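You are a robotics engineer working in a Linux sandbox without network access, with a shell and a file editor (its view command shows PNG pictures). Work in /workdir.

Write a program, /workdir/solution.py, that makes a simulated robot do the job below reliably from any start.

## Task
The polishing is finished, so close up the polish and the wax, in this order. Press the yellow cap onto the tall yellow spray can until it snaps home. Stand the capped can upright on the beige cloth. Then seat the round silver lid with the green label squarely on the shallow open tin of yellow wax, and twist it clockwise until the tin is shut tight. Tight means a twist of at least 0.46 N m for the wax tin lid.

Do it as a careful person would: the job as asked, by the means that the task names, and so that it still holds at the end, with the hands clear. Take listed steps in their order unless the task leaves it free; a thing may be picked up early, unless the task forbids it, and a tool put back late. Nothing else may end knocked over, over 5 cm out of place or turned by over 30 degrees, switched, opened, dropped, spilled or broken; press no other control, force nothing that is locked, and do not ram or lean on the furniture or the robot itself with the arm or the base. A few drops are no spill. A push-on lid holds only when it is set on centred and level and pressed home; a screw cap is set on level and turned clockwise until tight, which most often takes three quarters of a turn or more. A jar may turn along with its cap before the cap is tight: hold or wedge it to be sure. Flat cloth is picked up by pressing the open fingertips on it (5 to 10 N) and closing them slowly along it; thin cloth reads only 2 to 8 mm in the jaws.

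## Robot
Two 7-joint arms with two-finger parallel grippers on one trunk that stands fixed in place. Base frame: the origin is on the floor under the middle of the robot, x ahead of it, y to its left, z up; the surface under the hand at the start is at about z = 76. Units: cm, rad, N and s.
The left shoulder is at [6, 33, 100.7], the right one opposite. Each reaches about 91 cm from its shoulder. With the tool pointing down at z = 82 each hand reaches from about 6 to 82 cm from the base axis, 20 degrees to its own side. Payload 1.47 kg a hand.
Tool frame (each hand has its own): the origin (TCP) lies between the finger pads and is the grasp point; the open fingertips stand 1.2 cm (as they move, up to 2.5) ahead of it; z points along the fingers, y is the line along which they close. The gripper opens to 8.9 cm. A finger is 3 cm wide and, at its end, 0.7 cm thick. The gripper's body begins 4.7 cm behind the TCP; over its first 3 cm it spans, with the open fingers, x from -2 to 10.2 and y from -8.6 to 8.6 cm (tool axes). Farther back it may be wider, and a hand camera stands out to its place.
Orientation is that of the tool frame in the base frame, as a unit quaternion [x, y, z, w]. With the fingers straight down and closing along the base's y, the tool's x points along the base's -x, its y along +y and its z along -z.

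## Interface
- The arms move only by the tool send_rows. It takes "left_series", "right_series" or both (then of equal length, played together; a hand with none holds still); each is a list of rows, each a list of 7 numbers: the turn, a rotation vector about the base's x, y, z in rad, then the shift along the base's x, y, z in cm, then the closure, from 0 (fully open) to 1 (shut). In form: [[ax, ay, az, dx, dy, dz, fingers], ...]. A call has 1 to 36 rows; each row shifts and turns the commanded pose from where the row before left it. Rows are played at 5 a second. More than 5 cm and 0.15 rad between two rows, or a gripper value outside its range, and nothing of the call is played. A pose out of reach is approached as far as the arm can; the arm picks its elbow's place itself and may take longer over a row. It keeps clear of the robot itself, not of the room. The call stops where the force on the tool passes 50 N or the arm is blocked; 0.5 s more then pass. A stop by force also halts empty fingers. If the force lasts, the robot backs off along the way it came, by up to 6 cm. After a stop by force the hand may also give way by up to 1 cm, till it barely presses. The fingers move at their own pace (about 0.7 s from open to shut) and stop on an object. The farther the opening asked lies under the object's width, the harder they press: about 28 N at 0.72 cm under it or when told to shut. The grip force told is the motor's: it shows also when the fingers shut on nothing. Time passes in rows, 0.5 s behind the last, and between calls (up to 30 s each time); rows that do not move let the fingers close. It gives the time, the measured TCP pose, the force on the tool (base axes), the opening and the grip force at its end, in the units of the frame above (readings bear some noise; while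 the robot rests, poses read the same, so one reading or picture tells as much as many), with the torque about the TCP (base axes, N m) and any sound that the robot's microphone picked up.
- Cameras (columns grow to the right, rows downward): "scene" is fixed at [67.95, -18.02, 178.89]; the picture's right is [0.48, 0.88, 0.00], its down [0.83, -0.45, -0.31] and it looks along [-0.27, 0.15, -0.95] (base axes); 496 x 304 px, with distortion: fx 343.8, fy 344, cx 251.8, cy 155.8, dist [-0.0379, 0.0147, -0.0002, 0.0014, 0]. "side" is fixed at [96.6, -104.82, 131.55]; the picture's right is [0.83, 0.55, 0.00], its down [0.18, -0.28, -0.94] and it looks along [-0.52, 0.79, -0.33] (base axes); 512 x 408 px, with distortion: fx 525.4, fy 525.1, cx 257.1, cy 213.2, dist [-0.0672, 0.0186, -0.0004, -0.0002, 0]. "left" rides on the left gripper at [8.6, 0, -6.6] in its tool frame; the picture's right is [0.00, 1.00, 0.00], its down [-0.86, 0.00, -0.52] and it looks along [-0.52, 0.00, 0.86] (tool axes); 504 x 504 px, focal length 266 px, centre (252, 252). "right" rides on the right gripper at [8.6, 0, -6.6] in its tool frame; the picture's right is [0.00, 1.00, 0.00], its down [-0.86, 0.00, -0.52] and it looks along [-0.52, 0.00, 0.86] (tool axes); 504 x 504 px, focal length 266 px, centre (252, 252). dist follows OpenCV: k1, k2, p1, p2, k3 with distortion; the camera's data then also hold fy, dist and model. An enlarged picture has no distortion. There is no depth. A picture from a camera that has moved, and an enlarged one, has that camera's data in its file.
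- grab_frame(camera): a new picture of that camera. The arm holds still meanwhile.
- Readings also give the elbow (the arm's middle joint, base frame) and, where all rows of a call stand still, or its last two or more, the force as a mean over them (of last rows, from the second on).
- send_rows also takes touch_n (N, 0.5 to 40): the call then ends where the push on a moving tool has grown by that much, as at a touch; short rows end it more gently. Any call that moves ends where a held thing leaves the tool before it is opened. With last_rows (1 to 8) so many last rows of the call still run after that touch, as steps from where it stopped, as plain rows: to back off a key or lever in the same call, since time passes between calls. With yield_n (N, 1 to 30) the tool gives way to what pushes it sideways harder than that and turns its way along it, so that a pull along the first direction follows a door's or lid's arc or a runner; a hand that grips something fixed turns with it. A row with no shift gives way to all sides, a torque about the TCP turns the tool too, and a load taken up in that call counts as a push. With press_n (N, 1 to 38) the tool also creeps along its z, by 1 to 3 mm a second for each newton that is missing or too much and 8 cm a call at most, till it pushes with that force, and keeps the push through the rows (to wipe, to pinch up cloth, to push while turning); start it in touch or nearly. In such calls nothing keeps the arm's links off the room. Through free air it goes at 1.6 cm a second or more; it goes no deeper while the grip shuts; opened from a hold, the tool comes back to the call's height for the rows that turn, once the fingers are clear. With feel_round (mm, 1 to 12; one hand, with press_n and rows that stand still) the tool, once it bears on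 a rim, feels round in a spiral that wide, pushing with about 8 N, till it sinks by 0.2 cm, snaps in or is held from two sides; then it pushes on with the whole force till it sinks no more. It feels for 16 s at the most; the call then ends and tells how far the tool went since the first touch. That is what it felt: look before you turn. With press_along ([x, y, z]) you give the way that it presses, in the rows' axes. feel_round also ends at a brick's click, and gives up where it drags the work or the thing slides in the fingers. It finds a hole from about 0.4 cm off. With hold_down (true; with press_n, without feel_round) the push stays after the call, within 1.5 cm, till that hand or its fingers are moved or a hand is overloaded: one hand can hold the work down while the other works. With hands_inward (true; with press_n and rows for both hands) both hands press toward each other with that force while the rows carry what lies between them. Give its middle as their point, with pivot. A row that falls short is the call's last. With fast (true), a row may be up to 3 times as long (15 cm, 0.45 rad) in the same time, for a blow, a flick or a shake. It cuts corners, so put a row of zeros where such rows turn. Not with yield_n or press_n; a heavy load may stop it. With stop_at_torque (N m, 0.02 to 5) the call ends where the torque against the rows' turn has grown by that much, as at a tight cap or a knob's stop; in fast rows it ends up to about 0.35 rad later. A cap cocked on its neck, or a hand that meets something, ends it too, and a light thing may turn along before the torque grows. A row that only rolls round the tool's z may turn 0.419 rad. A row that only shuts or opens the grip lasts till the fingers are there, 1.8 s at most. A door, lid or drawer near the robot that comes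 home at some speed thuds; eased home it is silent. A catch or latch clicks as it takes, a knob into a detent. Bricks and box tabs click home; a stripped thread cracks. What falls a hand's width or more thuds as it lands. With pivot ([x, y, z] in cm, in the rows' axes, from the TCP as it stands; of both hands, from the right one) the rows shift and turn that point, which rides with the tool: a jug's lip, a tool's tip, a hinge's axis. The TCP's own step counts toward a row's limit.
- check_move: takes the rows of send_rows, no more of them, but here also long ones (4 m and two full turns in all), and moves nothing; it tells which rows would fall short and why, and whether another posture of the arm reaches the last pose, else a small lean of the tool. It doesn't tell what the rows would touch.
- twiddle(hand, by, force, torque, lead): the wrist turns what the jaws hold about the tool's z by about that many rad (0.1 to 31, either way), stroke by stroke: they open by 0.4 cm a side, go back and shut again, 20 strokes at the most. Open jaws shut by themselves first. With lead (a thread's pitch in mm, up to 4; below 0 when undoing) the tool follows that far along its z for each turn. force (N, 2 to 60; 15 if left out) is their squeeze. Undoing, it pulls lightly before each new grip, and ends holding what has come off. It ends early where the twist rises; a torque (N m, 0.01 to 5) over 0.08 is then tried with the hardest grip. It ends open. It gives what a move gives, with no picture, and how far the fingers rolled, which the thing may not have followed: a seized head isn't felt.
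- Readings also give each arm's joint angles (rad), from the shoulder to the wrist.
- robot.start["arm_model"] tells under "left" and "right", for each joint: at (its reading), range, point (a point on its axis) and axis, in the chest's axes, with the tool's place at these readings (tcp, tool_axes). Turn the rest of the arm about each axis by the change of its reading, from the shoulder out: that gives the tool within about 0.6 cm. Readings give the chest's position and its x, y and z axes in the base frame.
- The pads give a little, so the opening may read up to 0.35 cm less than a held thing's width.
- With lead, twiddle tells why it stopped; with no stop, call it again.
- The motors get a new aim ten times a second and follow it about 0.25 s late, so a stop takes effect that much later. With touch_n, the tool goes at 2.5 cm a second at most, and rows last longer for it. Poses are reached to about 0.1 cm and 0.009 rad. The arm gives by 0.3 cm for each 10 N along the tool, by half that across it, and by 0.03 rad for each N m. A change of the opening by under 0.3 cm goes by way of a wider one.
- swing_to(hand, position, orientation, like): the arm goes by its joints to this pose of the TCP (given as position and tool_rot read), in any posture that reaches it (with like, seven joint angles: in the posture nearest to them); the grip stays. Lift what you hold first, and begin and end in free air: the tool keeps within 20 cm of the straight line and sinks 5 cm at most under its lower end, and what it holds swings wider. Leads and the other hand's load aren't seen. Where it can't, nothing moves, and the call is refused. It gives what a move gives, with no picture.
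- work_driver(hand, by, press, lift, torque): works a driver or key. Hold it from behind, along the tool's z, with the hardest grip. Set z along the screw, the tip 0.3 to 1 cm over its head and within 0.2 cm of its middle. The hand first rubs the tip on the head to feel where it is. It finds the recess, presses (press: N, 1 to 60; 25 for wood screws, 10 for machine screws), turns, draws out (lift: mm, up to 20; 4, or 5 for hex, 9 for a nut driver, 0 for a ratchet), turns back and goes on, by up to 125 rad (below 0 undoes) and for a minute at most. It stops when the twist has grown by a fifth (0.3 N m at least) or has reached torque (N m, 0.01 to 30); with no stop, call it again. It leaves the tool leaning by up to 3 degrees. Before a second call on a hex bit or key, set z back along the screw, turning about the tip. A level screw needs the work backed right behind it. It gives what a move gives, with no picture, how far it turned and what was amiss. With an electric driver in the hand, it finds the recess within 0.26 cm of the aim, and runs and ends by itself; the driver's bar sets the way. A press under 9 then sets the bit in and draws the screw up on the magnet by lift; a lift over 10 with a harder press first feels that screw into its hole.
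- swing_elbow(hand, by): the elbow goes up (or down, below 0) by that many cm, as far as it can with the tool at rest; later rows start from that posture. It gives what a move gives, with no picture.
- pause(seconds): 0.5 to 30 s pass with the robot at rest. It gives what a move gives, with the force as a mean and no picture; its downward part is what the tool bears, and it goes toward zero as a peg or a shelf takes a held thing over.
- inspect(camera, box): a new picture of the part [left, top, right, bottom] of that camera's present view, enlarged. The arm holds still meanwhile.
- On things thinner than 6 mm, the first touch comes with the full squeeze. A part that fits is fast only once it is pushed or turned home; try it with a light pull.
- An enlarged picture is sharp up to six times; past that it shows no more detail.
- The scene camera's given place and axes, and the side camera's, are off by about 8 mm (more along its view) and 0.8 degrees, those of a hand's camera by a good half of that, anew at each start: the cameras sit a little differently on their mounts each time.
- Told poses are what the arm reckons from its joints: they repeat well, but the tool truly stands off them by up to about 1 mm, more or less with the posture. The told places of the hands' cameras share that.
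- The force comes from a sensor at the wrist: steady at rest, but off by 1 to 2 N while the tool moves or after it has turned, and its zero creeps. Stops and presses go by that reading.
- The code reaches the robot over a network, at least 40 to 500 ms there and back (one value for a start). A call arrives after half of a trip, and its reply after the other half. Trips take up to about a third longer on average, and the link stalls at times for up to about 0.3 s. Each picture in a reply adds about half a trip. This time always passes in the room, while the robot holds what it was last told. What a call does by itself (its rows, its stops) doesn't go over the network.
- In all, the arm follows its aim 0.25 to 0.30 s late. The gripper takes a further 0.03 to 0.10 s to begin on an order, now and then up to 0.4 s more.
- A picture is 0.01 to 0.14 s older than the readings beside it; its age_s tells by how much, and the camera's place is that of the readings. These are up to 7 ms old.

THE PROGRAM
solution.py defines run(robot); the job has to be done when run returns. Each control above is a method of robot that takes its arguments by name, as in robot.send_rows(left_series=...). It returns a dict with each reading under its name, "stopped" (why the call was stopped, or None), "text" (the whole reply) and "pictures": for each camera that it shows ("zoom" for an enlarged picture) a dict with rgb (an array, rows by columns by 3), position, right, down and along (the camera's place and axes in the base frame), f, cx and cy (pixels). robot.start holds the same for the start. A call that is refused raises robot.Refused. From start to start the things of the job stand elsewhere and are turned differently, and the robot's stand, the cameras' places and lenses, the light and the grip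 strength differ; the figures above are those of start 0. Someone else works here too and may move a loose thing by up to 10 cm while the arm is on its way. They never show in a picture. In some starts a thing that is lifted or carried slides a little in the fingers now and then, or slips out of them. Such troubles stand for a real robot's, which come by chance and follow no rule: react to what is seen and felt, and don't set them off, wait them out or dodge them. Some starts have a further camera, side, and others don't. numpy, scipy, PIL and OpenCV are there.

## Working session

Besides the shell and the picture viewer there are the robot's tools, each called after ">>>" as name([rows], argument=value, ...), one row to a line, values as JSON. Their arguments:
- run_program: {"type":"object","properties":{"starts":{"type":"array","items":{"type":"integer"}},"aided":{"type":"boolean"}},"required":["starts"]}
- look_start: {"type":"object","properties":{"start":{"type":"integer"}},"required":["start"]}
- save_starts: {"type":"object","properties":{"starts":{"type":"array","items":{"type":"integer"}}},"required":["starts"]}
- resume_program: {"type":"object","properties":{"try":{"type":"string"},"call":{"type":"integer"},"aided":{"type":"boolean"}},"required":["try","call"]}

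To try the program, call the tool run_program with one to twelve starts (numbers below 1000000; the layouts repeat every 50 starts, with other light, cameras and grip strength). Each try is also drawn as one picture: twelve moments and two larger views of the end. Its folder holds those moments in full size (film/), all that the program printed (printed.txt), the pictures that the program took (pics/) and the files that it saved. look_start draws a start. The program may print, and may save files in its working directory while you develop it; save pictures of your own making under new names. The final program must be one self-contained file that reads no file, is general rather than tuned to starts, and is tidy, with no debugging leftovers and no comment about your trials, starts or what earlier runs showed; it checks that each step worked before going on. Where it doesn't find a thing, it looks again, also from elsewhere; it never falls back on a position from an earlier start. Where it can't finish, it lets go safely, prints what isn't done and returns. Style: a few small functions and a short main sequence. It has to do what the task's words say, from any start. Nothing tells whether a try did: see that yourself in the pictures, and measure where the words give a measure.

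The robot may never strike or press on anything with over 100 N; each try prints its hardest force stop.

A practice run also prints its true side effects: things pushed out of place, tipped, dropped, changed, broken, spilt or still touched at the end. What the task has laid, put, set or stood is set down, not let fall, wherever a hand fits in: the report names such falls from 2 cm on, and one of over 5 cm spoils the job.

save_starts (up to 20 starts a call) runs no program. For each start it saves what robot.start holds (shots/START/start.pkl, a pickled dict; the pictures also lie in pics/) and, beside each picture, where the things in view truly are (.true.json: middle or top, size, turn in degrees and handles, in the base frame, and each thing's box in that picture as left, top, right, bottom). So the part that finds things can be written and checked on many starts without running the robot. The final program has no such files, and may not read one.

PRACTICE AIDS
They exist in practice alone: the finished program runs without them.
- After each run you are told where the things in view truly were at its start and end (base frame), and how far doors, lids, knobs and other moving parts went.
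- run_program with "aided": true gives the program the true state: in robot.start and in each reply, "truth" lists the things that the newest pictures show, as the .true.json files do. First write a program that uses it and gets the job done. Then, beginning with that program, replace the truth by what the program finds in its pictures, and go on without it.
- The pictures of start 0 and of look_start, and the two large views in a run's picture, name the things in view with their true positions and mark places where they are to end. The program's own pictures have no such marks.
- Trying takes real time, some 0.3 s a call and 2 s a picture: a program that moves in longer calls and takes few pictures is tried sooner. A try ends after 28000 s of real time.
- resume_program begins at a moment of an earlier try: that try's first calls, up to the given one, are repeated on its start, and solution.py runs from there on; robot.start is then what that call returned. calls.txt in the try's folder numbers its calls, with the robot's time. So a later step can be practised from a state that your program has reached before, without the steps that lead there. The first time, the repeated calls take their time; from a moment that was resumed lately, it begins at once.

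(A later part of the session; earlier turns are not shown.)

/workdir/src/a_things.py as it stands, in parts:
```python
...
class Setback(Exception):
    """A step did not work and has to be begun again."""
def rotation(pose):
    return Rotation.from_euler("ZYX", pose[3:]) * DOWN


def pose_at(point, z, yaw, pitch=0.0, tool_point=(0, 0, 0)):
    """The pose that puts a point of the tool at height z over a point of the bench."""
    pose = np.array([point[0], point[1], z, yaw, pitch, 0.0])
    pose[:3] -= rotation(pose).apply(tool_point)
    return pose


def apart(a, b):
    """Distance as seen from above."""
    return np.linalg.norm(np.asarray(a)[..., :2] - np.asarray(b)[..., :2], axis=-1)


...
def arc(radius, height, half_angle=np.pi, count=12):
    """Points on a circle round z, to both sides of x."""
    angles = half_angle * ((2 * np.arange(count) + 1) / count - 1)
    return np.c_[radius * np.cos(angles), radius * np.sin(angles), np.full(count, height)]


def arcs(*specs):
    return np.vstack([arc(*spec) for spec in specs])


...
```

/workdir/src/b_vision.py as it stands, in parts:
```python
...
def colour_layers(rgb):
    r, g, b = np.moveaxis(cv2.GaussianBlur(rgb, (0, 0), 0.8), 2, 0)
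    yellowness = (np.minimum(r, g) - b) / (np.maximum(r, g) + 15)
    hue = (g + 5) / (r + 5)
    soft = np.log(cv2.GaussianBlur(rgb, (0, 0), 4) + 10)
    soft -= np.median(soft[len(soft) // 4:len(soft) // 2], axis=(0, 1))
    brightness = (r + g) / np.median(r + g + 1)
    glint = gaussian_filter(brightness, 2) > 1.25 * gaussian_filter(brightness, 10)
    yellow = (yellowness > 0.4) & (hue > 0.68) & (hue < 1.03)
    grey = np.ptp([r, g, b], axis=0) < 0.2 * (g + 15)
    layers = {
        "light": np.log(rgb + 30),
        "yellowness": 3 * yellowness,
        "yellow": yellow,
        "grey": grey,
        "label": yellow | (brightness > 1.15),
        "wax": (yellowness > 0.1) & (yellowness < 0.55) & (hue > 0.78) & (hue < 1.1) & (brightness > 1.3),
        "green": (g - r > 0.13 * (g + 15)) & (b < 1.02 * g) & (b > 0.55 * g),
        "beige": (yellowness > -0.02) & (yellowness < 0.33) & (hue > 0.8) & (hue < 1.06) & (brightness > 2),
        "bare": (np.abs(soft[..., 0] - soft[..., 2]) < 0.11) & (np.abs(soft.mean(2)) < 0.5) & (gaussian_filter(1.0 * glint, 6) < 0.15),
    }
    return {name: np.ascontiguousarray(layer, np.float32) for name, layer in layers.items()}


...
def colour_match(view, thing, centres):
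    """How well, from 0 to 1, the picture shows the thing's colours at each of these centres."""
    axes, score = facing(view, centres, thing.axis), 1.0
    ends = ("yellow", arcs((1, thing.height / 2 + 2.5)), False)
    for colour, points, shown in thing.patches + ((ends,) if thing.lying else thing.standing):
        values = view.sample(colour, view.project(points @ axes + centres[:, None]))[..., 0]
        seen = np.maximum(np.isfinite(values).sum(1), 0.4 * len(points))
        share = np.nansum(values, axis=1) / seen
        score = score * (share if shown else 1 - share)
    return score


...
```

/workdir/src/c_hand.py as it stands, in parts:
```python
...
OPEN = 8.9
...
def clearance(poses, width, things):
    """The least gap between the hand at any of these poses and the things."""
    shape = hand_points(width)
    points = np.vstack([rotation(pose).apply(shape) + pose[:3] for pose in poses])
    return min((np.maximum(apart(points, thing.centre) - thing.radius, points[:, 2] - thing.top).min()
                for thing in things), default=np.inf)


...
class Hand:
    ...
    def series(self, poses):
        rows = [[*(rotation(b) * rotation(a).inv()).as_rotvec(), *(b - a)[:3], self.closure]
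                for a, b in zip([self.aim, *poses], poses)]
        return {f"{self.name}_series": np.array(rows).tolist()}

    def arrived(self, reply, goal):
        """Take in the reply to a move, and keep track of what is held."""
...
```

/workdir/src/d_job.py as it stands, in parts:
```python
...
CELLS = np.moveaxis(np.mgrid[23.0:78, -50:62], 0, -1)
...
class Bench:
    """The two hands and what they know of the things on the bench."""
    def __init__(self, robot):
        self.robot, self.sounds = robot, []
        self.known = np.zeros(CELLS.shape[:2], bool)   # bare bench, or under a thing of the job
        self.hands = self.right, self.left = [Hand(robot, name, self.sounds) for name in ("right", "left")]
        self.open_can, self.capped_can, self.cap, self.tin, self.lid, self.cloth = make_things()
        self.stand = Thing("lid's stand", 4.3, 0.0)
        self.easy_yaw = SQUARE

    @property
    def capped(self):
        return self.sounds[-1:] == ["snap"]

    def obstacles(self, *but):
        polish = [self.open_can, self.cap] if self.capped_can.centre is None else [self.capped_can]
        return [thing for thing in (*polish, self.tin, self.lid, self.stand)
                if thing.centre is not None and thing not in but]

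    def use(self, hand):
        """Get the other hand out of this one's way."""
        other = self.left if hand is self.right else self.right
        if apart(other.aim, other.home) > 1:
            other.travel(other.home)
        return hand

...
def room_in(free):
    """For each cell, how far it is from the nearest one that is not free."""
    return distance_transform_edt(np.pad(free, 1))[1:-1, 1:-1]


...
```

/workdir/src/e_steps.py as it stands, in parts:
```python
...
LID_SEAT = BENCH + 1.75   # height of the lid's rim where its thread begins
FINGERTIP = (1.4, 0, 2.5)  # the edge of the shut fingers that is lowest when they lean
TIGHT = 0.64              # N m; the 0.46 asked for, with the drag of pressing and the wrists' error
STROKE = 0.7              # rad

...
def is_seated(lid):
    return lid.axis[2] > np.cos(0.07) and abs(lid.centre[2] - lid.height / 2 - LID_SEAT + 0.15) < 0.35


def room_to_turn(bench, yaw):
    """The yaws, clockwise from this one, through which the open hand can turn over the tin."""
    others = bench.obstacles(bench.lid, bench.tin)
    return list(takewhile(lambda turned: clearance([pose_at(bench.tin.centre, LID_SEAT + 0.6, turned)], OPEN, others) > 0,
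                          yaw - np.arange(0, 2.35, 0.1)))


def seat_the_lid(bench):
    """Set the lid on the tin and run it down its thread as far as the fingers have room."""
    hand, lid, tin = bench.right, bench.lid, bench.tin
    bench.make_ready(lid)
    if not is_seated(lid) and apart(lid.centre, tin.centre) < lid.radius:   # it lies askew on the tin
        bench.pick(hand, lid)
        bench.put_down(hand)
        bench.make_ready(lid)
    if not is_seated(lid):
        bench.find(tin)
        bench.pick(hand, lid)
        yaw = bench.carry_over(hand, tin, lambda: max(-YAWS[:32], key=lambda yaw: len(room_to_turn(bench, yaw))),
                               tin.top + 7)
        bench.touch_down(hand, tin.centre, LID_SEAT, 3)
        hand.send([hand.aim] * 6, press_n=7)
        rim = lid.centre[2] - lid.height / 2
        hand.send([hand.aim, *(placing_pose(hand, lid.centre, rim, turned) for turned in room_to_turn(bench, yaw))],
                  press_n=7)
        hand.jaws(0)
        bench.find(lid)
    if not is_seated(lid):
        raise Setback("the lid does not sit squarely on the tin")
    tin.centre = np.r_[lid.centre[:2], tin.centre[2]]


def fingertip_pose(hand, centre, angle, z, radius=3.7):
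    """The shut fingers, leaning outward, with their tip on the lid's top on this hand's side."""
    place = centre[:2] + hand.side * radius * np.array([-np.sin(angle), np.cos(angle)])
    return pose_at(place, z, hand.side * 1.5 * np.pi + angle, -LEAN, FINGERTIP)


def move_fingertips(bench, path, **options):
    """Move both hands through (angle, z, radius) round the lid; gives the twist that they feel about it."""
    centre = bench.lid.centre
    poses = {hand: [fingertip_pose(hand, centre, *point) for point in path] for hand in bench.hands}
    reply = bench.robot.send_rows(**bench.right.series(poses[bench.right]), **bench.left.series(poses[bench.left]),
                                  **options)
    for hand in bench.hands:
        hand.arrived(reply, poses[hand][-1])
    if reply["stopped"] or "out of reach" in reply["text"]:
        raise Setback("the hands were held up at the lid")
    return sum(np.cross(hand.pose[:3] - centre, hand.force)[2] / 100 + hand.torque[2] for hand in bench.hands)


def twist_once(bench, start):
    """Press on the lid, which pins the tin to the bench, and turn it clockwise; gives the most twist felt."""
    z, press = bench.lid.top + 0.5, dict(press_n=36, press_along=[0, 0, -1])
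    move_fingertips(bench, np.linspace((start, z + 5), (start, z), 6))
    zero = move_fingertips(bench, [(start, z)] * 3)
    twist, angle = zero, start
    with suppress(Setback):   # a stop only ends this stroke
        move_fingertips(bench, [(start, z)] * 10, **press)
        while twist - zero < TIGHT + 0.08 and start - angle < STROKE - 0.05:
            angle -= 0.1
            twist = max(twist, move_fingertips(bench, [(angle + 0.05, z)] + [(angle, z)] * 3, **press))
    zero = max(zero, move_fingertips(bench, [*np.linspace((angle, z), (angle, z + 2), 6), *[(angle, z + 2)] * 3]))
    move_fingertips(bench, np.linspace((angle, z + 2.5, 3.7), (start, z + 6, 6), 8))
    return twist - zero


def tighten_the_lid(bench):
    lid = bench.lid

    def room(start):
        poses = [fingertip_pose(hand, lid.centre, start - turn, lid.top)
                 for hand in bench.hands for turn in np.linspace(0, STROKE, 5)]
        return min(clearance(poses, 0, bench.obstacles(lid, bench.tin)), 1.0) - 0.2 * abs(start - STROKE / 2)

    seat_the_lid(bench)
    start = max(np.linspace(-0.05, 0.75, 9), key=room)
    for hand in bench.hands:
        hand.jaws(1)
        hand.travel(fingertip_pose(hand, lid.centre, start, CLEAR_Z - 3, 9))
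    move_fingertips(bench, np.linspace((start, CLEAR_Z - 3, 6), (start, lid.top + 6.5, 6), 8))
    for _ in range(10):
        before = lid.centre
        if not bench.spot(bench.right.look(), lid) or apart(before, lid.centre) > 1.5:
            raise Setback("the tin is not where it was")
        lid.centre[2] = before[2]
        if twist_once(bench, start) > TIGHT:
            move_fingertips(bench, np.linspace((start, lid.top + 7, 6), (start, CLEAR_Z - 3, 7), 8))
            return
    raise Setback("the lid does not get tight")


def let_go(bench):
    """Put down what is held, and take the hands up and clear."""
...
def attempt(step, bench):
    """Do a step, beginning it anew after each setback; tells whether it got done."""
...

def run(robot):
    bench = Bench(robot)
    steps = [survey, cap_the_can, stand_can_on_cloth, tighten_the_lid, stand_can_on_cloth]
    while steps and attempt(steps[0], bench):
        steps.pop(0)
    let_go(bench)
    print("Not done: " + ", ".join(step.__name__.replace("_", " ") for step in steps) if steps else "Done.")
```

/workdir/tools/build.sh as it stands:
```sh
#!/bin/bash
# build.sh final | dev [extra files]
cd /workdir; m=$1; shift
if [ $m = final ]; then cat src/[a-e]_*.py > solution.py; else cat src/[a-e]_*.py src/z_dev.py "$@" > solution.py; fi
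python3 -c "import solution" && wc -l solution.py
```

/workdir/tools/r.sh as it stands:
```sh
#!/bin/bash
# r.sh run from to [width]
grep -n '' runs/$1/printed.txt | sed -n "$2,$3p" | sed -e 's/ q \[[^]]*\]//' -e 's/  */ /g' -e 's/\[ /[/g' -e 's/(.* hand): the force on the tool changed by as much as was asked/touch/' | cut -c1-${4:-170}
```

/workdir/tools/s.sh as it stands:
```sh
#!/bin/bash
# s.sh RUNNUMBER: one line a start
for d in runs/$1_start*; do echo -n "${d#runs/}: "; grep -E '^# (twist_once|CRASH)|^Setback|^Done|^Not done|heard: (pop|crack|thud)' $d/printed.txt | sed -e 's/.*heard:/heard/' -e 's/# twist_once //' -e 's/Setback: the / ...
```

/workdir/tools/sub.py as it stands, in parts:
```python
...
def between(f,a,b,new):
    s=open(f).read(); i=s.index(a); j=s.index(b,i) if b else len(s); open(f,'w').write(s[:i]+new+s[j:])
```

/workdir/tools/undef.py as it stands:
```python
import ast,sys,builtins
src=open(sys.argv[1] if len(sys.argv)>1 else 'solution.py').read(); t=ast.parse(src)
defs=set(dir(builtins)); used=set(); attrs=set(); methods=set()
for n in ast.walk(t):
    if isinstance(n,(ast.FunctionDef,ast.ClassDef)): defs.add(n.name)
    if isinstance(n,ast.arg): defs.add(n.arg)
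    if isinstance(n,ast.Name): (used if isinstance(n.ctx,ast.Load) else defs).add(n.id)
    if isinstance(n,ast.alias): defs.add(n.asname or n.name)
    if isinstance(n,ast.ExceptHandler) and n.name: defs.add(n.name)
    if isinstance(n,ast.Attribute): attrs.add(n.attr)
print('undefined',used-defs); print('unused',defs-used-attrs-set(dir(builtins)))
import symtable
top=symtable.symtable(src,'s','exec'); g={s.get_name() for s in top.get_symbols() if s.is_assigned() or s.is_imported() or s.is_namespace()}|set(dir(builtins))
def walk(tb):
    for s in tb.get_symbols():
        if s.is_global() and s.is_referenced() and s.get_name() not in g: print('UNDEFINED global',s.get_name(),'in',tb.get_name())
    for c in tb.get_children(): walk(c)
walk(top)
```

```bash
cd /workdir && python3 - <<'E'
import sys; sys.path.insert(0,'tools'); from sub import *
sub(E_,'np.cos(0.07) and abs(lid.centre[2] - lid.height / 2 - LID_SEAT + 0.15) < 0.35','np.cos(0.052) and -0.55 < lid.centre[2] - lid.height / 2 - LID_SEAT < 0.12')
sub(E_,'''        move_fingertips(bench, [(start, z)] * 10, **press)
''','''        above = bench.right.pose[2]
        move_fingertips(bench, [(start, z)] * 10, **{**press, "press_n": 10})
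        z -= above - bench.right.pose[2]
        move_fingertips(bench, [(start, z)] * 6, **press)
''')
E
cat > exp/res.py <<'E'
def experiment(robot):
    bench = Bench(robot); bench.sounds.append('snap'); bench.capped_can.centre = np.array([58.6, -27.8, 86.9])
    bench.right.mount[:] = [-0.05403, -0.63052, -0.76429, -0.00642, 0.00684, 0.0085]; bench.right.calibrated = True
    bench.stand.height = 7; bench.stand.centre = np.array([40, 8, 79.5]); bench.tin.centre = np.array([31.1, 8.8, 77.1]); bench.lid.centre = np.array([31.1, 8.8, 78.1])
    try: tighten_the_lid(bench); print('Done')
    except Setback as e: print('Setback:', e)
E
bash tools/build.sh dev exp/res.py
```

```text
1152 solution.py
```

>>> resume_program(try="038_start101", call=236, aided=true)

```text
start 101: the program ran to its end; ended at 701 s after 105 calls; force stops 7, the hardest at 57 N; side effects: none; picture: runs/039_start101/film.png
truly, at the start (base frame, cm): furniture polish can middle [46.3, 43.7, 85.7], turned 28.0 degrees; polishing cloth middle [56.6, -27.0, 76.8], its own corners [[50.5, -14.0, 76.1], [58.4, -29.1, 76.1], [60.8, -39.9, 76.1], [70.4, -25.9, 76.1]], 70% lying open; wax tin middle [31.1, 8.7, 77.1], turned -85.0 degrees; wax tin lid middle [40.0, 8.0, 83.5], turned -90.0 degrees; maple test block middle [40.0, 8.0, 79.5], turned -90.0 degrees; lid middle [36.0, -20.0, 78.6], turned -90.0 degrees; cross screwdriver middle [54.5, 2.0, 77.5], turned -86.0 degrees; penlight battery middle [64.0, -6.5, 78.5], turned -90.0 degrees; spare pickup middle [60.5, 7.0, 76.8], turned -90.0 degrees; bench brush middle [56.8, 26.9, 78.3], turned -90.0 degrees
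truly, at the end (base frame, cm): furniture polish can middle [58.6, -27.8, 85.9], turned 28.0 degrees; polishing cloth middle [56.6, -27.0, 76.6], its own corners [[50.6, -13.9, 76.1], [58.1, -29.2, 76.0], [60.9, -39.9, 76.1], [70.4, -25.9, 76.3]], 70% lying open; wax tin middle [31.6, 8.9, 77.1], turned -92.0 degrees; maple test block middle [40.0, 8.0, 79.5], turned -90.0 degrees; wax tin lid middle [31.6, 8.9, 78.1], turned 51.0 degrees; cross screwdriver middle [54.5, 2.0, 77.5], turned -86.0 degrees; spare pickup middle [60.5, 7.0, 76.8], turned -90.0 degrees; bench brush middle [56.8, 26.9, 78.3], turned -90.0 degrees; penlight battery middle [64.0, -6.5, 78.5], turned -90.0 degrees; lid middle [58.5, -27.5, 95.3], turned -89.0 degrees
truly, parts that move: first tuning key turns from 0 (shut) to 360 (open) degrees: 0 at the start, 0 to 0 on the way, 0 at the end; second tuning key turns from 0 (shut) to 360 (open) degrees: 0 at the start, 0 to 0 on the way, 0 at the end; third tuning key turns from 0 (shut) to 360 (open) degrees: 0 at the start, 0 to 0 on the way, 0 at the end; fourth tuning key turns from 0 (shut) to 360 (open) degrees: -0 at the start, -0 to -0 on the way, -0 at the end
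```

```bash
cd /workdir; bash tools/s.sh 039; n=$(grep -n "press_n=10" runs/039_start101/printed.txt | head -1 | cut -d: -f1); bash tools/r.sh 039_start101 $((n-3)) $((n+40)) 170
```

```text
039_start101: 2 0.00;-0.01;0.00;0.12;-0.01;0.00;-0.02;0.24;0.68;Done;
20: r 537.9 [32.26 5.83 82.09 1.92 -0.34 0. ] f [0.1 0.1 0. ] t [-0.02 0. 0. ] w 0.0 21.4
21: l 537.9 [30.08 11.82 82.07 -1.22 -0.34 -0. ] f [-0.1 0. -0.2] t [0. -0.02 0.01] w 0.0 20.6
22:# move_fingertips 0.02 tin -87.0 lid 145.0
23: r 540.7 [32.35 5.83 81.47 1.92 -0.34 -0. ] f [-2.7 -2.2 9.6] t [-0.09 0.03 -0.01] w 0.0 19.7 press_n=10
24: l 540.7 [30.07 11.75 81.46 -1.22 -0.34 -0. ] f [-2.3 2.2 9.6] t [0.1 0.02 0.03] w 0.0 19.7 press_n=10
25:# move_fingertips -0.04 tin -87.0 lid 145.0
26: r 542.1 [32.52 5.87 81.53 1.92 -0.33 -0. ] f [-0.8 -1.6 2.4] t [-0.02 -0.02 -0.02] w 0.0 19.9 press_n=36 stopped in row 4 (left hand): the force on the tool passed it
27: l 542.1 [30.26 11.83 81.48 -1.22 -0.34 0. ] f [-1.4 2.4 5.5] t [0.05 0.05 0.01] w 0.0 20.4 press_n=36 stopped in row 4 (left hand): the force on the tool passed its l
28: r 544.8 [32.14 5.83 83.29 1.92 -0.34 0. ] f [-0.1 -0.1 -0.2] t [0.01 -0.02 -0.02] w 0.0 20.6
29: l 544.8 [30.05 11.8 83.2 -1.22 -0.34 0. ] f [0. 0.2 -0.3] t [-0.04 -0.01 0. ] w 0.0 21.1
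30:# move_fingertips -0.03 tin -87.0 lid 145.0
31: r 547.2 [33. 3.58 87.27 1.92 -0.34 0. ] f [-0.1 -0.2 -0.3] t [0.03 -0.02 -0.02] w 0.0 20.7
32: l 547.2 [29.2 13.99 87.47 -1.22 -0.34 -0. ] f [-0.1 0. -0.1] t [0. -0.01 0.01] w 0.0 20.5
33:# move_fingertips -0.01 tin -87.0 lid 145.0
34:# twist_once 0.00
35:# spot p6 True [0.58, 0.6] tin lid [31.16 8.84 78.17] tilt 0.0 ERR [-0.14 0.04 -0.03] true tilt 0
36: r 549.8 [32.2 5.91 81.99 1.92 -0.34 0. ] f [0. -0.2 -0.2] t [0.04 0. -0.01] w 0.0 20.8
37: l 549.8 [30.01 11.83 82.09 -1.22 -0.35 -0. ] f [-0.1 0.1 -0.1] t [-0.02 -0.02 0.01] w 0.0 20.8
38:# move_fingertips -0.00 tin -87.0 lid 145.0
39: r 551.2 [32.22 5.91 82.02 1.92 -0.34 0. ] f [-0.4 -0.3 -0.1] t [0.05 -0.06 -0.03] w 0.0 20.9
40: l 551.2 [30.01 11.82 82.12 -1.22 -0.35 -0. ] f [-0.6 0.1 -0.3] t [-0.01 -0.08 0.04] w 0.0 20.7
41:# move_fingertips 0.01 tin -87.0 lid 145.0
42: r 554.1 [32.28 5.94 81.45 1.92 -0.34 -0. ] f [-3.1 -3.3 11.2] t [-0.09 0.03 -0.02] w 0.0 19.9 press_n=10
43: l 554.1 [30.11 11.8 81.46 -1.22 -0.34 -0. ] f [-1.8 1.6 8.9] t [0.1 0.12 0.01] w 0.0 20.0 press_n=10
44:# move_fingertips -0.10 tin -87.0 lid 145.0
45: r 555.5 [32.46 5.99 81.53 1.92 -0.34 -0. ] f [-0.1 -1.4 2.3] t [-0.07 -0.02 -0.01] w 0.0 20.3 press_n=36 stopped in row 4 (left hand): the force on the tool passed it
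46: l 555.5 [30.26 11.87 81.47 -1.22 -0.34 0. ] f [-2. 2.1 4.8] t [0. 0.04 0. ] w 0.0 20.5 press_n=36 stopped in row 4 (left hand): the force on the tool passed its limit
47: r 558.2 [32.22 5.8 83.32 1.92 -0.34 0. ] f [-0.4 -0.1 0. ] t [0.01 -0.06 -0.02] w 0.0 21.0
48: l 558.2 [30.01 11.82 83.28 -1.22 -0.34 0. ] f [-0.3 -0.1 -0.2] t [0.01 -0.05 0.02] w 0.0 20.1
49:# move_fingertips -0.00 tin -87.0 lid 145.0
50: r 560.6 [33.07 3.66 87.49 1.92 -0.34 0. ] f [-0.2 -0.3 -0.2] t [0.05 -0.02 -0.01] w 0.0 21.5
51: l 560.6 [29.29 14.03 87.5 -1.22 -0.34 -0. ] f [-0.5 0.5 0.3] t [-0.05 -0.06 0.02] w 0.0 20.7
52:# move_fingertips 0.01 tin -87.0 lid 145.0
53:# twist_once 0.00
54:# spot p7 True [0.58, 0.61] tin lid [31.2 8.84 78.18] tilt 0.0 ERR [-0.1 -0.06 -0.02] true tilt 0
55: r 563.2 [32.24 5.77 81.98 1.92 -0.34 -0. ] f [-0.3 0.2 -0.2] t [-0.02 -0.03 0. ] w 0.0 21.3
56: l 563.2 [30.18 11.82 82.08 -1.22 -0.34 -0.01] f [-0.2 0.2 -0.2] t [-0.03 -0.04 0.01] w 0.0 20.4
57:# move_fingertips 0.01 tin -87.0 lid 145.0
58: r 564.6 [32.27 5.79 82.01 1.92 -0.34 -0. ] f [-0.2 -0.1 -0.1] t [0. -0.03 -0.01] w 0.0 20.6
59: l 564.6 [30.16 11.83 82.09 -1.22 -0.34 -0. ] f [0.1 -0.1 -0.2] t [0.02 0.01 0.01] w 0.0 20.9
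60:# move_fingertips -0.01 tin -87.0 lid 145.0
61: r 567.4 [32.35 5.84 81.47 1.92 -0.34 -0.01] f [-1.7 -4. 9.9] t [-0.16 0.01 -0.01] w 0.0 20.1 press_n=10
62: l 567.4 [30.22 11.81 81.46 -1.22 -0.34 -0. ] f [-1. 1.1 5.9] t [0.04 -0.01 0.02] w 0.0 19.9 press_n=10
63:# move_fingertips -0.07 tin -87.0 lid 145.0
```

```bash
cd /workdir && n=$(grep -n "twist_once" runs/038_start100/printed.txt | head -1 | cut -d: -f1); bash tools/r.sh 038_start100 $((n-9)) $((n-3)) 150; n=$(grep -n "twist_once" runs/039_start101/printed.txt | tail -2 | head -1 | cut -d: -f1); bash tools/r.sh 039_start101 $((n-34)) $((n-3)) 150 | grep ' l '; grep -h "passed its limit" runs/038_start101/printed.txt | head -1 | sed 's/.*stopped/stopped/'; grep -l hold_down exp/* tools/* runs/*/solution.py 2>/dev/null | head
```

```text
199: r 398.2 [41.66 -10.65 81.36 1.22 -0.34 0.01] f [6.6 -6.4 39.4] t [-0.4 -0.04 0.02] w 0.0 22.1 press_n=36
200: l 398.2 [43.73 -4.65 81.37 -1.92 -0.34 0. ] f [3.4 -0.7 37.1] t [0.2 -0.24 -0.02] w 0.0 21.8 press_n=36
201:# move_fingertips 0.15 tin 122.0 lid 159.0
202: r 400.6 [40.12 -10.8 81.71 1.22 -0.32 0.03] f [0.4 0.8 -1.1] t [-0.06 0.05 -0.02] w 0.0 22.6
203: l 400.6 [42.57 -4.18 81.49 -1.91 -0.34 -0.05] f [-0.3 -0.1 1.1] t [0.01 -0.03 0. ] w 0.0 19.7
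204:# move_fingertips -0.02 tin 122.0 lid 160.0
205: r 402.8 [44.61 -12.97 88. 1.91 -0.34 0. ] f [0.1 -0.3 0.3] t [0.03 0. -0.02] w 0.0 22.6
198: l 660.3 [30.39 11.89 81.41 -1.22 -0.34 0. ] f [-4. 2.9 10.1] t [0.06 0.08 0.03] w 0.0 20.0 press_n=10
201: l 662.4 [30.45 11.9 81.36 -1.22 -0.34 0.01] f [-8.5 8.3 35. ] t [0.36 0.33 0.05] w 0.0 20.0 press_n=36
204: l 664.0 [30.67 11.96 81.34 -1.32 -0.34 -0. ] f [-9.5 8.1 39.2] t [0.41 0.3 0.06] w 0.0 19.8 press_n=36
207: l 665.6 [31.16 12.06 81.33 -1.42 -0.34 0. ] f [-6.4 7.8 36.9] t [0.37 0.18 -0.03] w 0.0 19.8 press_n=36
210: l 667.2 [31.57 12.05 81.32 -1.52 -0.33 0.01] f [-1.5 8.6 37.2] t [0.38 0.05 -0.05] w 0.0 20.1 press_n=36
213: l 668.9 [31.82 12.05 81.33 -1.62 -0.35 0.01] f [3.1 7.6 37.6] t [0.38 -0.08 -0.08] w 0.0 20.2 press_n=36
216: l 670.6 [32.02 11.97 81.31 -1.72 -0.33 0. ] f [5.3 6.2 37.2] t [0.37 -0.2 -0.07] w 0.0 20.7 press_n=36
219: l 672.3 [32.17 11.92 81.31 -1.82 -0.34 0. ] f [4.9 4.2 36.6] t [0.24 -0.14 -0.1 ] w 0.0 20.5 press_n=36
222: l 674.0 [32.36 11.84 81.33 -1.92 -0.34 -0. ] f [4.1 3.2 35.1] t [0.22 -0.19 -0.09] w 0.0 20.3 press_n=36
225: l 676.7 [31.19 12.17 81.55 -1.91 -0.34 -0.04] f [0. 0.4 -0.3] t [-0.06 0.01 0. ] w 0.0 20.6
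stopped in row 5 (left hand): the force on the tool passed its limit at 58 N (the readings are from after the stop)
```

```bash
cd /workdir && python3 - <<'E'
import sys; sys.path.insert(0,'tools'); from sub import *
between(E_,'def move_fingertips','def tighten_the_lid','''def move_fingertips(bench, path, press=0):
    """Move both hands through (angle, z, radius) round the lid; gives the twist that they feel about it."""
    centre = bench.lid.centre
    right, left = poses = [[fingertip_pose(hand, centre, *point) for point in path] for hand in bench.hands]
    options = dict(press_n=press, press_along=[0, 0, -1]) if press else {}
    reply = bench.robot.send_rows(**bench.right.series(right), **bench.left.series(left), **options)
    for hand, way in zip(bench.hands, poses):
        hand.arrived(reply, way[-1])
    if reply["stopped"] or "out of reach" in reply["text"]:
        raise Setback("the hands were held up at the lid")
    return sum(np.cross(hand.pose[:3] - centre, hand.force)[2] / 100 + hand.torque[2] for hand in bench.hands)


def twist_once(bench, start):
    """Press on the lid, which pins the tin to the bench, and turn it clockwise; gives the most twist felt."""
    z = bench.lid.top
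    move_fingertips(bench, np.linspace((start, z + 5.5), (start, z + 0.5), 6))
    zero = move_fingertips(bench, [(start, z + 0.5)] * 3)
    twist, angle = zero, start
    with suppress(Setback):   # a stop only ends this stroke
        move_fingertips(bench, [(start, z + 0.5)] * 10, PRESSES[0])
        z = bench.right.pose[2] + rotation(bench.right.pose).apply(FINGERTIP)[2]
        for press in PRESSES[1:]:
            move_fingertips(bench, [(start, z)] * 4, press)
        while twist - zero < TIGHT + 0.08 and start - angle < STROKE - 0.05:
            angle -= 0.1
            twist = max(twist, move_fingertips(bench, [(angle + 0.05, z)] + [(angle, z)] * 3, PRESSES[-1]))
    zero = max(zero, move_fingertips(bench, [*np.linspace((angle, z), (angle, z + 3.2), 8), *[(angle, z + 3.2)] * 3]))
    move_fingertips(bench, np.linspace((angle, z + 3, 3.7), (start, z + 6.5, 6), 8))
    return twist - zero


''')
sub(E_,'''STROKE = 0.7 ''','''PRESSES = (10, 18, 25, 31, 36)   # N a hand, built up in stages so as not to overshoot
STROKE = 0.7 ''')
E
bash tools/build.sh dev exp/res.py
```

```text
1153 solution.py
```

>>> resume_program(try="038_start101", call=236, aided=true)

```text
start 101: the program ran to its end; ended at 622 s after 65 calls; force stops 0; side effects: none; picture: runs/040_start101/film.png
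truly, at the start (base frame, cm): furniture polish can middle [46.3, 43.7, 85.7], turned 28.0 degrees; polishing cloth middle [56.6, -27.0, 76.8], its own corners [[50.5, -14.0, 76.1], [58.4, -29.1, 76.1], [60.8, -39.9, 76.1], [70.4, -25.9, 76.1]], 70% lying open; wax tin middle [31.1, 8.7, 77.1], turned -85.0 degrees; wax tin lid middle [40.0, 8.0, 83.5], turned -90.0 degrees; maple test block middle [40.0, 8.0, 79.5], turned -90.0 degrees; lid middle [36.0, -20.0, 78.6], turned -90.0 degrees; cross screwdriver middle [54.5, 2.0, 77.5], turned -86.0 degrees; penlight battery middle [64.0, -6.5, 78.5], turned -90.0 degrees; spare pickup middle [60.5, 7.0, 76.8], turned -90.0 degrees; bench brush middle [56.8, 26.9, 78.3], turned -90.0 degrees
truly, at the end (base frame, cm): furniture polish can middle [58.6, -27.8, 85.9], turned 28.0 degrees; polishing cloth middle [56.6, -27.0, 76.6], its own corners [[50.6, -13.9, 76.1], [58.1, -29.2, 76.0], [60.9, -39.9, 76.1], [70.4, -25.9, 76.3]], 70% lying open; wax tin middle [31.1, 9.2, 77.1], turned -92.0 degrees; maple test block middle [40.0, 8.0, 79.5], turned -90.0 degrees; wax tin lid middle [31.1, 9.2, 78.1], turned 52.0 degrees; cross screwdriver middle [54.5, 2.0, 77.5], turned -86.0 degrees; spare pickup middle [60.5, 7.0, 76.8], turned -90.0 degrees; bench brush middle [56.8, 26.9, 78.3], turned -90.0 degrees; penlight battery middle [64.0, -6.5, 78.5], turned -90.0 degrees; lid middle [58.5, -27.5, 95.3], turned -89.0 degrees
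```

```bash
cd /workdir; bash tools/s.sh 040; n=$(grep -n "press_n=10" runs/040_start101/printed.txt | head -1 | cut -d: -f1); bash tools/r.sh 040_start101 $((n)) $((n+100)) 130 | grep -v ': r '
```

```text
040_start101: 0.11;0.30;0.72;Done;
24: l 540.9 [30.07 11.74 81.45 -1.22 -0.34 -0. ] f [-1.9 2.7 9.4] t [0.05 0.03 0.03] w 0.0 19.8 press_n=10
25:# move_fingertips -0.14 tin -87.0 lid 145.0
27: l 542.6 [30.09 11.74 81.43 -1.22 -0.34 0.01] f [-4. 2. 17.4] t [0.14 0.1 0.05] w 0.0 20.4 press_n=18
28:# move_fingertips -0.08 tin -87.0 lid 145.0
30: l 544.3 [30.12 11.75 81.42 -1.22 -0.34 0.01] f [-5.7 2.6 20.8] t [0.19 0.12 0.07] w 0.0 20.4 press_n=25
31:# move_fingertips -0.08 tin -87.0 lid 145.0
33: l 545.9 [30.19 11.77 81.41 -1.23 -0.34 0.01] f [-5.5 3. 24.3] t [0.21 0.11 0.05] w 0.0 20.4 press_n=31
34:# move_fingertips -0.05 tin -87.0 lid 145.0
36: l 547.6 [30.24 11.79 81.38 -1.22 -0.34 0. ] f [-5.8 6.4 35.9] t [0.34 0.23 0.02] w 0.0 20.3 press_n=36
37:# move_fingertips -0.05 tin -87.0 lid 145.0
39: l 549.2 [30.5 11.9 81.37 -1.32 -0.34 -0. ] f [-6.2 3.7 39.8] t [0.29 0.19 -0.02] w 0.0 20.1 press_n=36
40:# move_fingertips 0.08 tin -87.0 lid 140.0
42: l 550.8 [30.92 12. 81.38 -1.43 -0.34 0.01] f [-2.1 5.2 38.7] t [0.35 -0.02 -0.03] w 0.0 19.5 press_n=36
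43:# move_fingertips 0.07 tin -87.0 lid 132.0
45: l 552.4 [31.2 12.02 81.37 -1.52 -0.34 0.01] f [0.9 4.7 39.8] t [0.37 -0.05 -0.06] w 0.0 20.3 press_n=36
46:# move_fingertips 0.12 tin -87.0 lid 126.0
48: l 554.1 [31.38 12. 81.37 -1.62 -0.33 0. ] f [4.1 3.5 36.7] t [0.28 -0.12 -0.06] w 0.0 20.2 press_n=36
49:# move_fingertips 0.04 tin -87.0 lid 122.0
51: l 555.7 [31.67 11.95 81.36 -1.72 -0.33 0. ] f [3.7 3.1 36.2] t [0.25 -0.18 -0.07] w 0.0 20.2 press_n=36
52:# move_fingertips 0.07 tin -87.0 lid 115.0
54: l 557.3 [31.95 11.91 81.35 -1.83 -0.34 0. ] f [2.6 0.2 37.4] t [0.17 -0.2 -0.04] w 0.0 20.0 press_n=36
55:# move_fingertips 0.12 tin -87.0 lid 109.0
57: l 559.0 [32.2 11.79 81.37 -1.92 -0.34 -0. ] f [2.8 -0.8 34.8] t [0.14 -0.23 -0.04] w 0.0 20.5 press_n=36
58:# move_fingertips 0.05 tin -88.0 lid 104.0
60: l 562.0 [31.1 12.23 82.75 -1.91 -0.34 -0.04] f [-0.3 0.1 -0.4] t [-0.02 -0.04 0.01] w 0.0 20.5
61:# move_fingertips -0.03 tin -87.0 lid 106.0
63: l 564.5 [29.21 14.09 88. -1.22 -0.34 0. ] f [-0.3 0.3 -0.2] t [-0.04 -0.06 0.01] w 0.0 20.6
64:# move_fingertips 0.00 tin -87.0 lid 106.0
65:# twist_once 0.11
66:# spot p6 True [0.57, 0.62] tin lid [31.1 8.86 78.18] tilt 0.0 ERR [-0. -0.14 -0.02] true tilt 0
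68: l 567.1 [30.02 11.92 82.02 -1.22 -0.34 0. ] f [0. 0.1 0.1] t [0. -0.01 0.01] w 0.0 20.3
69:# move_fingertips -0.00 tin -87.0 lid 106.0
71: l 568.5 [30. 11.91 82.04 -1.22 -0.34 -0. ] f [-0.5 0.2 -0.1] t [-0.03 -0.08 0.03] w 0.0 20.6
72:# move_fingertips 0.00 tin -87.0 lid 106.0
74: l 571.3 [30.03 11.88 81.4 -1.22 -0.34 0. ] f [-1.9 2.2 9.3] t [0.11 0.05 0.03] w 0.0 19.8 press_n=10
75:# move_fingertips -0.08 tin -87.0 lid 106.0
77: l 573.0 [30.05 11.87 81.39 -1.22 -0.34 0.01] f [-2.5 3.7 15.2] t [0.12 0.06 0.02] w 0.0 20.2 press_n=18
78:# move_fingertips -0.08 tin -87.0 lid 106.0
80: l 574.6 [30.1 11.84 81.37 -1.22 -0.34 0.01] f [-5.3 4.7 21.3] t [0.19 0.11 0.05] w 0.0 20.0 press_n=25
81:# move_fingertips -0.05 tin -87.0 lid 107.0
83: l 576.3 [30.14 11.84 81.38 -1.22 -0.34 0.01] f [-7.1 5.3 26.1] t [0.29 0.13 0.06] w 0.0 20.3 press_n=31
84:# move_fingertips 0.02 tin -87.0 lid 106.0
86: l 577.9 [30.18 11.85 81.37 -1.23 -0.34 0.01] f [-7.1 6.1 34.8] t [0.29 0.21 0.04] w 0.0 19.5 press_n=36
87:# move_fingertips 0.04 tin -87.0 lid 106.0
89: l 579.6 [30.48 11.9 81.34 -1.32 -0.34 -0. ] f [-5.8 5.8 38.9] t [0.39 0.21 -0.02] w 0.0 20.1 press_n=36
90:# move_fingertips 0.10 tin -87.0 lid 101.0
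92: l 581.2 [30.87 11.96 81.33 -1.43 -0.34 0.01] f [-2.9 5.1 40.2] t [0.35 0.03 -0.01] w 0.0 20.6 press_n=36
93:# move_fingertips 0.09 tin -87.0 lid 94.0
95: l 582.9 [31.11 11.98 81.34 -1.53 -0.34 0.01] f [0.3 3.2 39.8] t [0.28 -0.09 -0.05] w 0.0 20.3 press_n=36
96:# move_fingertips 0.09 tin -88.0 lid 88.0
98: l 584.6 [31.41 11.98 81.35 -1.62 -0.35 0. ] f [4.2 1. 35.8] t [0.14 -0.17 -0.06] w 0.0 20.0 press_n=36
99:# move_fingertips 0.08 tin -88.0 lid 82.0
101: l 586.2 [31.62 11.95 81.32 -1.72 -0.34 0.01] f [2.2 -2.1 37.8] t [0.17 -0.21 -0.01] w 0.0 20.2 press_n=36
102:# move_fingertips 0.16 tin -88.0 lid 77.0
104: l 588.0 [31.8 11.91 81.32 -1.82 -0.33 0. ] f [0.6 -1.9 36.1] t [0.12 -0.21 -0.02] w 0.0 20.4 press_n=36
105:# move_fingertips 0.26 tin -88.0 lid 72.0
107: l 589.6 [31.98 11.83 81.3 -1.92 -0.33 -0. ] f [-1.3 -1. 36.8] t [0.14 -0.14 -0.01] w 0.0 20.2 press_n=36
108:# move_fingertips 0.30 tin -89.0 lid 67.0
110: l 592.6 [31.24 12.39 82.88 -1.91 -0.34 -0.03] f [-0.3 -0.1 0.1] t [0.03 -0.06 0.02] w 0.0 20.7
111:# move_fingertips 0.00 tin -89.0 lid 67.0
113: l 595.1 [29.26 14.06 87.93 -1.22 -0.34 -0. ] f [0.1 0.2 0.2] t [-0.01 0.01 0. ] w 0.0 20.8
114:# move_fingertips -0.07 tin -89.0 lid 67.0
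115:# twist_once 0.30
116:# spot p7 True [0.57, 0.7] tin lid [31.04 8.9 78.15] tilt 0.0 ERR [0.04 -0.1 0.05] true tilt 0
118: l 597.7 [29.98 11.86 82.04 -1.22 -0.34 -0. ] f [0.1 0.3 0.8] t [0. 0.03 0. ] w 0.0 20.3
119:# move_fingertips 0.00 tin -89.0 lid 67.0
121: l 599.1 [29.97 11.86 82.06 -1.22 -0.34 -0. ] f [0.1 0.4 0.2] t [-0.05 0.01 0. ] w 0.0 20.6
122:# move_fingertips -0.01 tin -89.0 lid 67.0
```

```bash
cd /workdir && python3 - <<'E'
import glob,re
for r in sorted(glob.glob('runs/03[58]_*')+glob.glob('runs/040*')):
    L=[l for l in open(r+'/printed.txt') if l.startswith(('# move_fing','# twist_once'))]
    i=max(k for k,l in enumerate(L) if 'twist_once' in l)
    rel=[(float(l.split()[2]),int((float(l.split()[6])-float(l.split()[4]))%360)) for l in L[i-5:i+2] if 'move' in l]
    print(r[5:],rel)
E
python3 - <<'E'
import sys; sys.path.insert(0,'/workdir/tools'); from sub import *
sub(B,'''    ends = ("yellow", arcs((1, thing.height / 2 + 2.5)), False)
    for colour, points, shown in thing.patches + ((ends,) if thing.lying else thing.standing):
''','''    for colour, points, shown in thing.looks:
''')
sub(A,'''    @property
    def motions(self):''','''    @property
    def looks(self):
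        """The patches that it shows as it rests now."""
        past_its_top = ("yellow", arc(1, self.height / 2 + 2.5), False)
        return self.patches + ((past_its_top,) if self.lying else self.standing)

    @property
    def motions(self):''')
E
bash tools/build.sh final; awk 'length>120{print FILENAME": "FNR": "$0}' src/[a-e]*.py
```

```text
035_start70 [(0.65, 268), (0.71, 263), (0.85, 263), (-0.02, 263), (0.05, 263), (0.01, 263)]
035_start71 [(0.55, 76), (0.71, 69), (0.83, 66), (-0.06, 67), (0.04, 67), (0.02, 67)]
035_start72 [(0.52, 223), (0.76, 218), (0.8, 213), (0.03, 213), (0.04, 213), (0.01, 213)]
035_start73 [(0.18, 203), (0.59, 197), (0.76, 191), (0.01, 191), (-0.04, 191), (-0.04, 191)]
035_start74 [(0.43, 150), (0.66, 144), (0.7, 140), (-0.04, 141), (-0.04, 141), (-0.06, 141)]
035_start75 [(0.58, 349), (0.64, 346), (0.73, 344), (-0.06, 343), (-0.03, 343), (-0.01, 343)]
035_start76 [(0.5, 104), (0.62, 98), (0.76, 95), (-0.01, 94), (-0.04, 94), (-0.04, 94)]
035_start77 [(0.45, 293), (0.74, 287), (0.88, 282), (0.12, 282), (-0.02, 282), (0.01, 282)]
035_start78 [(0.46, 212), (0.76, 205), (0.78, 201), (0.01, 201), (-0.01, 201), (-0.01, 201)]
035_start79 [(0.65, 221), (0.71, 218), (0.82, 215), (0.07, 215), (0.01, 216), (0.04, 216)]
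035_start80 [(0.56, 90), (0.67, 85), (0.73, 81), (-0.02, 81), (0.03, 81), (-0.01, 81)]
035_start81 [(0.47, 92), (0.59, 88), (0.77, 85), (-0.02, 84), (-0.0, 84), (-0.04, 84)]
038_start100 [(0.51, 25), (0.67, 20), (0.72, 17), (-0.02, 17), (-0.07, 17), (-0.03, 17)]
038_start101 [(0.19, 154), (0.61, 149), (0.82, 144), (0.04, 145), (0.05, 145), (0.02, 145)]
038_start102 [(0.45, 78), (0.67, 73), (0.76, 68), (0.02, 68), (-0.03, 68), (-0.02, 68)]
038_start103 [(0.09, 228), (0.5, 222), (0.75, 215), (-0.03, 216), (-0.04, 216), (-0.02, 216)]
038_start104 [(0.08, 88), (0.52, 88), (0.86, 82), (0.02, 82), (0.02, 82), (0.01, 82)]
038_start105 [(0.46, 269), (0.68, 265), (0.75, 262), (0.06, 262), (-0.01, 262), (-0.06, 262)]
038_start106 [(0.11, 266), (0.41, 261), (0.75, 256), (0.02, 255), (0.03, 255), (-0.06, 255)]
038_start82 [(0.19, 314), (0.47, 309), (0.73, 302), (0.08, 302), (-0.04, 302), (-0.03, 302)]
038_start83 [(0.68, 106), (0.77, 102), (0.87, 102), (-0.03, 102), (0.03, 102), (0.04, 102)]
038_start84 [(0.58, 192), (0.63, 187), (0.81, 186), (-0.03, 185), (0.01, 185), (0.01, 185)]
038_start85 [(0.15, 155), (0.55, 151), (0.86, 145), (0.06, 145), (-0.01, 145), (0.01, 145)]
038_start86 [(0.57, 217), (0.65, 213), (0.9, 211), (0.07, 211), (0.06, 211), (-0.03, 211)]
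040_start101 [(0.34, 156), (0.55, 150), (0.71, 144), (-0.01, 144), (-0.07, 144), (-0.08, 144)]
1086 solution.py
src/b_vision.py: 61:         "bare": (np.abs(soft[..., 0] - soft[..., 2]) < 0.11) & (np.abs(soft.mean(2)) < 0.5) & (gaussian_filter(1.0 * glint, 6) < 0.15),
src/d_job.py: 243:         gaps = [room_in(self.known), *(apart(CELLS, other.centre) - other.radius - 1 for other in self.obstacles(thing))]
src/e_steps.py: 91:     return list(takewhile(lambda turned: clearance([pose_at(bench.tin.centre, LID_SEAT + 0.6, turned)], OPEN, others) > 0,
```

```bash
cd /workdir && python3 - <<'E'
import sys; sys.path.insert(0,'/workdir/tools'); from sub import *
sub(B,'''        "bare": (np.abs(soft[..., 0] - soft[..., 2]) < 0.11) & (np.abs(soft.mean(2)) < 0.5) & (gaussian_filter(1.0 * glint, 6) < 0.15),''',
'''        "bare": like_bench & (gaussian_filter(1.0 * glint, 6) < 0.15),''')
sub(B,'''    soft -= np.median(soft[len(soft) // 4:len(soft) // 2], axis=(0, 1))
''','''    soft -= np.median(soft[len(soft) // 4:len(soft) // 2], axis=(0, 1))
    like_bench = (np.abs(soft[..., 0] - soft[..., 2]) < 0.11) & (np.abs(soft.mean(2)) < 0.5)
''')
sub(D,'''        gaps = [room_in(self.known), *(apart(CELLS, other.centre) - other.radius - 1 for other in self.obstacles(thing))]
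        spare = np.min(gaps, axis=0) - thing.radius
''','''        gaps = [apart(CELLS, other.centre) - other.radius - 1 for other in self.obstacles(thing)]
        spare = np.min([room_in(self.known), *gaps], axis=0) - thing.radius
''')
between(E_,'    others = bench.obstacles(bench.lid, bench.tin)\n    return list(takewhile','def seat_the_lid','''    def is_clear(turned):
        pose = pose_at(bench.tin.centre, LID_SEAT + 0.6, turned)
        return clearance([pose], OPEN, bench.obstacles(bench.lid, bench.tin)) > 0

    return list(takewhile(is_clear, yaw - np.arange(0, 2.35, 0.1)))


''')
between(E_,'def run(robot)',None,'''def run(robot):
    bench = Bench(robot)
    steps = [survey, cap_the_can, stand_can_on_cloth, tighten_the_lid,
             stand_can_on_cloth]   # the last only looks, unless the can has been moved meanwhile
    while steps and attempt(steps[0], bench):
        steps.pop(0)
    let_go(bench)
    undone = dict.fromkeys(step.__name__.replace("_", " ") for step in steps)
    print("Not done: " + ", ".join(undone) if undone else "Done.")
''')
E
bash tools/build.sh dev; python3 tools/undef.py; awk 'length>120{print FILENAME": "FNR": "$0}' src/[a-e]*.py
```

```text
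1157 solution.py
undefined set()
unused {'__getattr__', '__init__', '_'}
UNDEFINED global self in top
```

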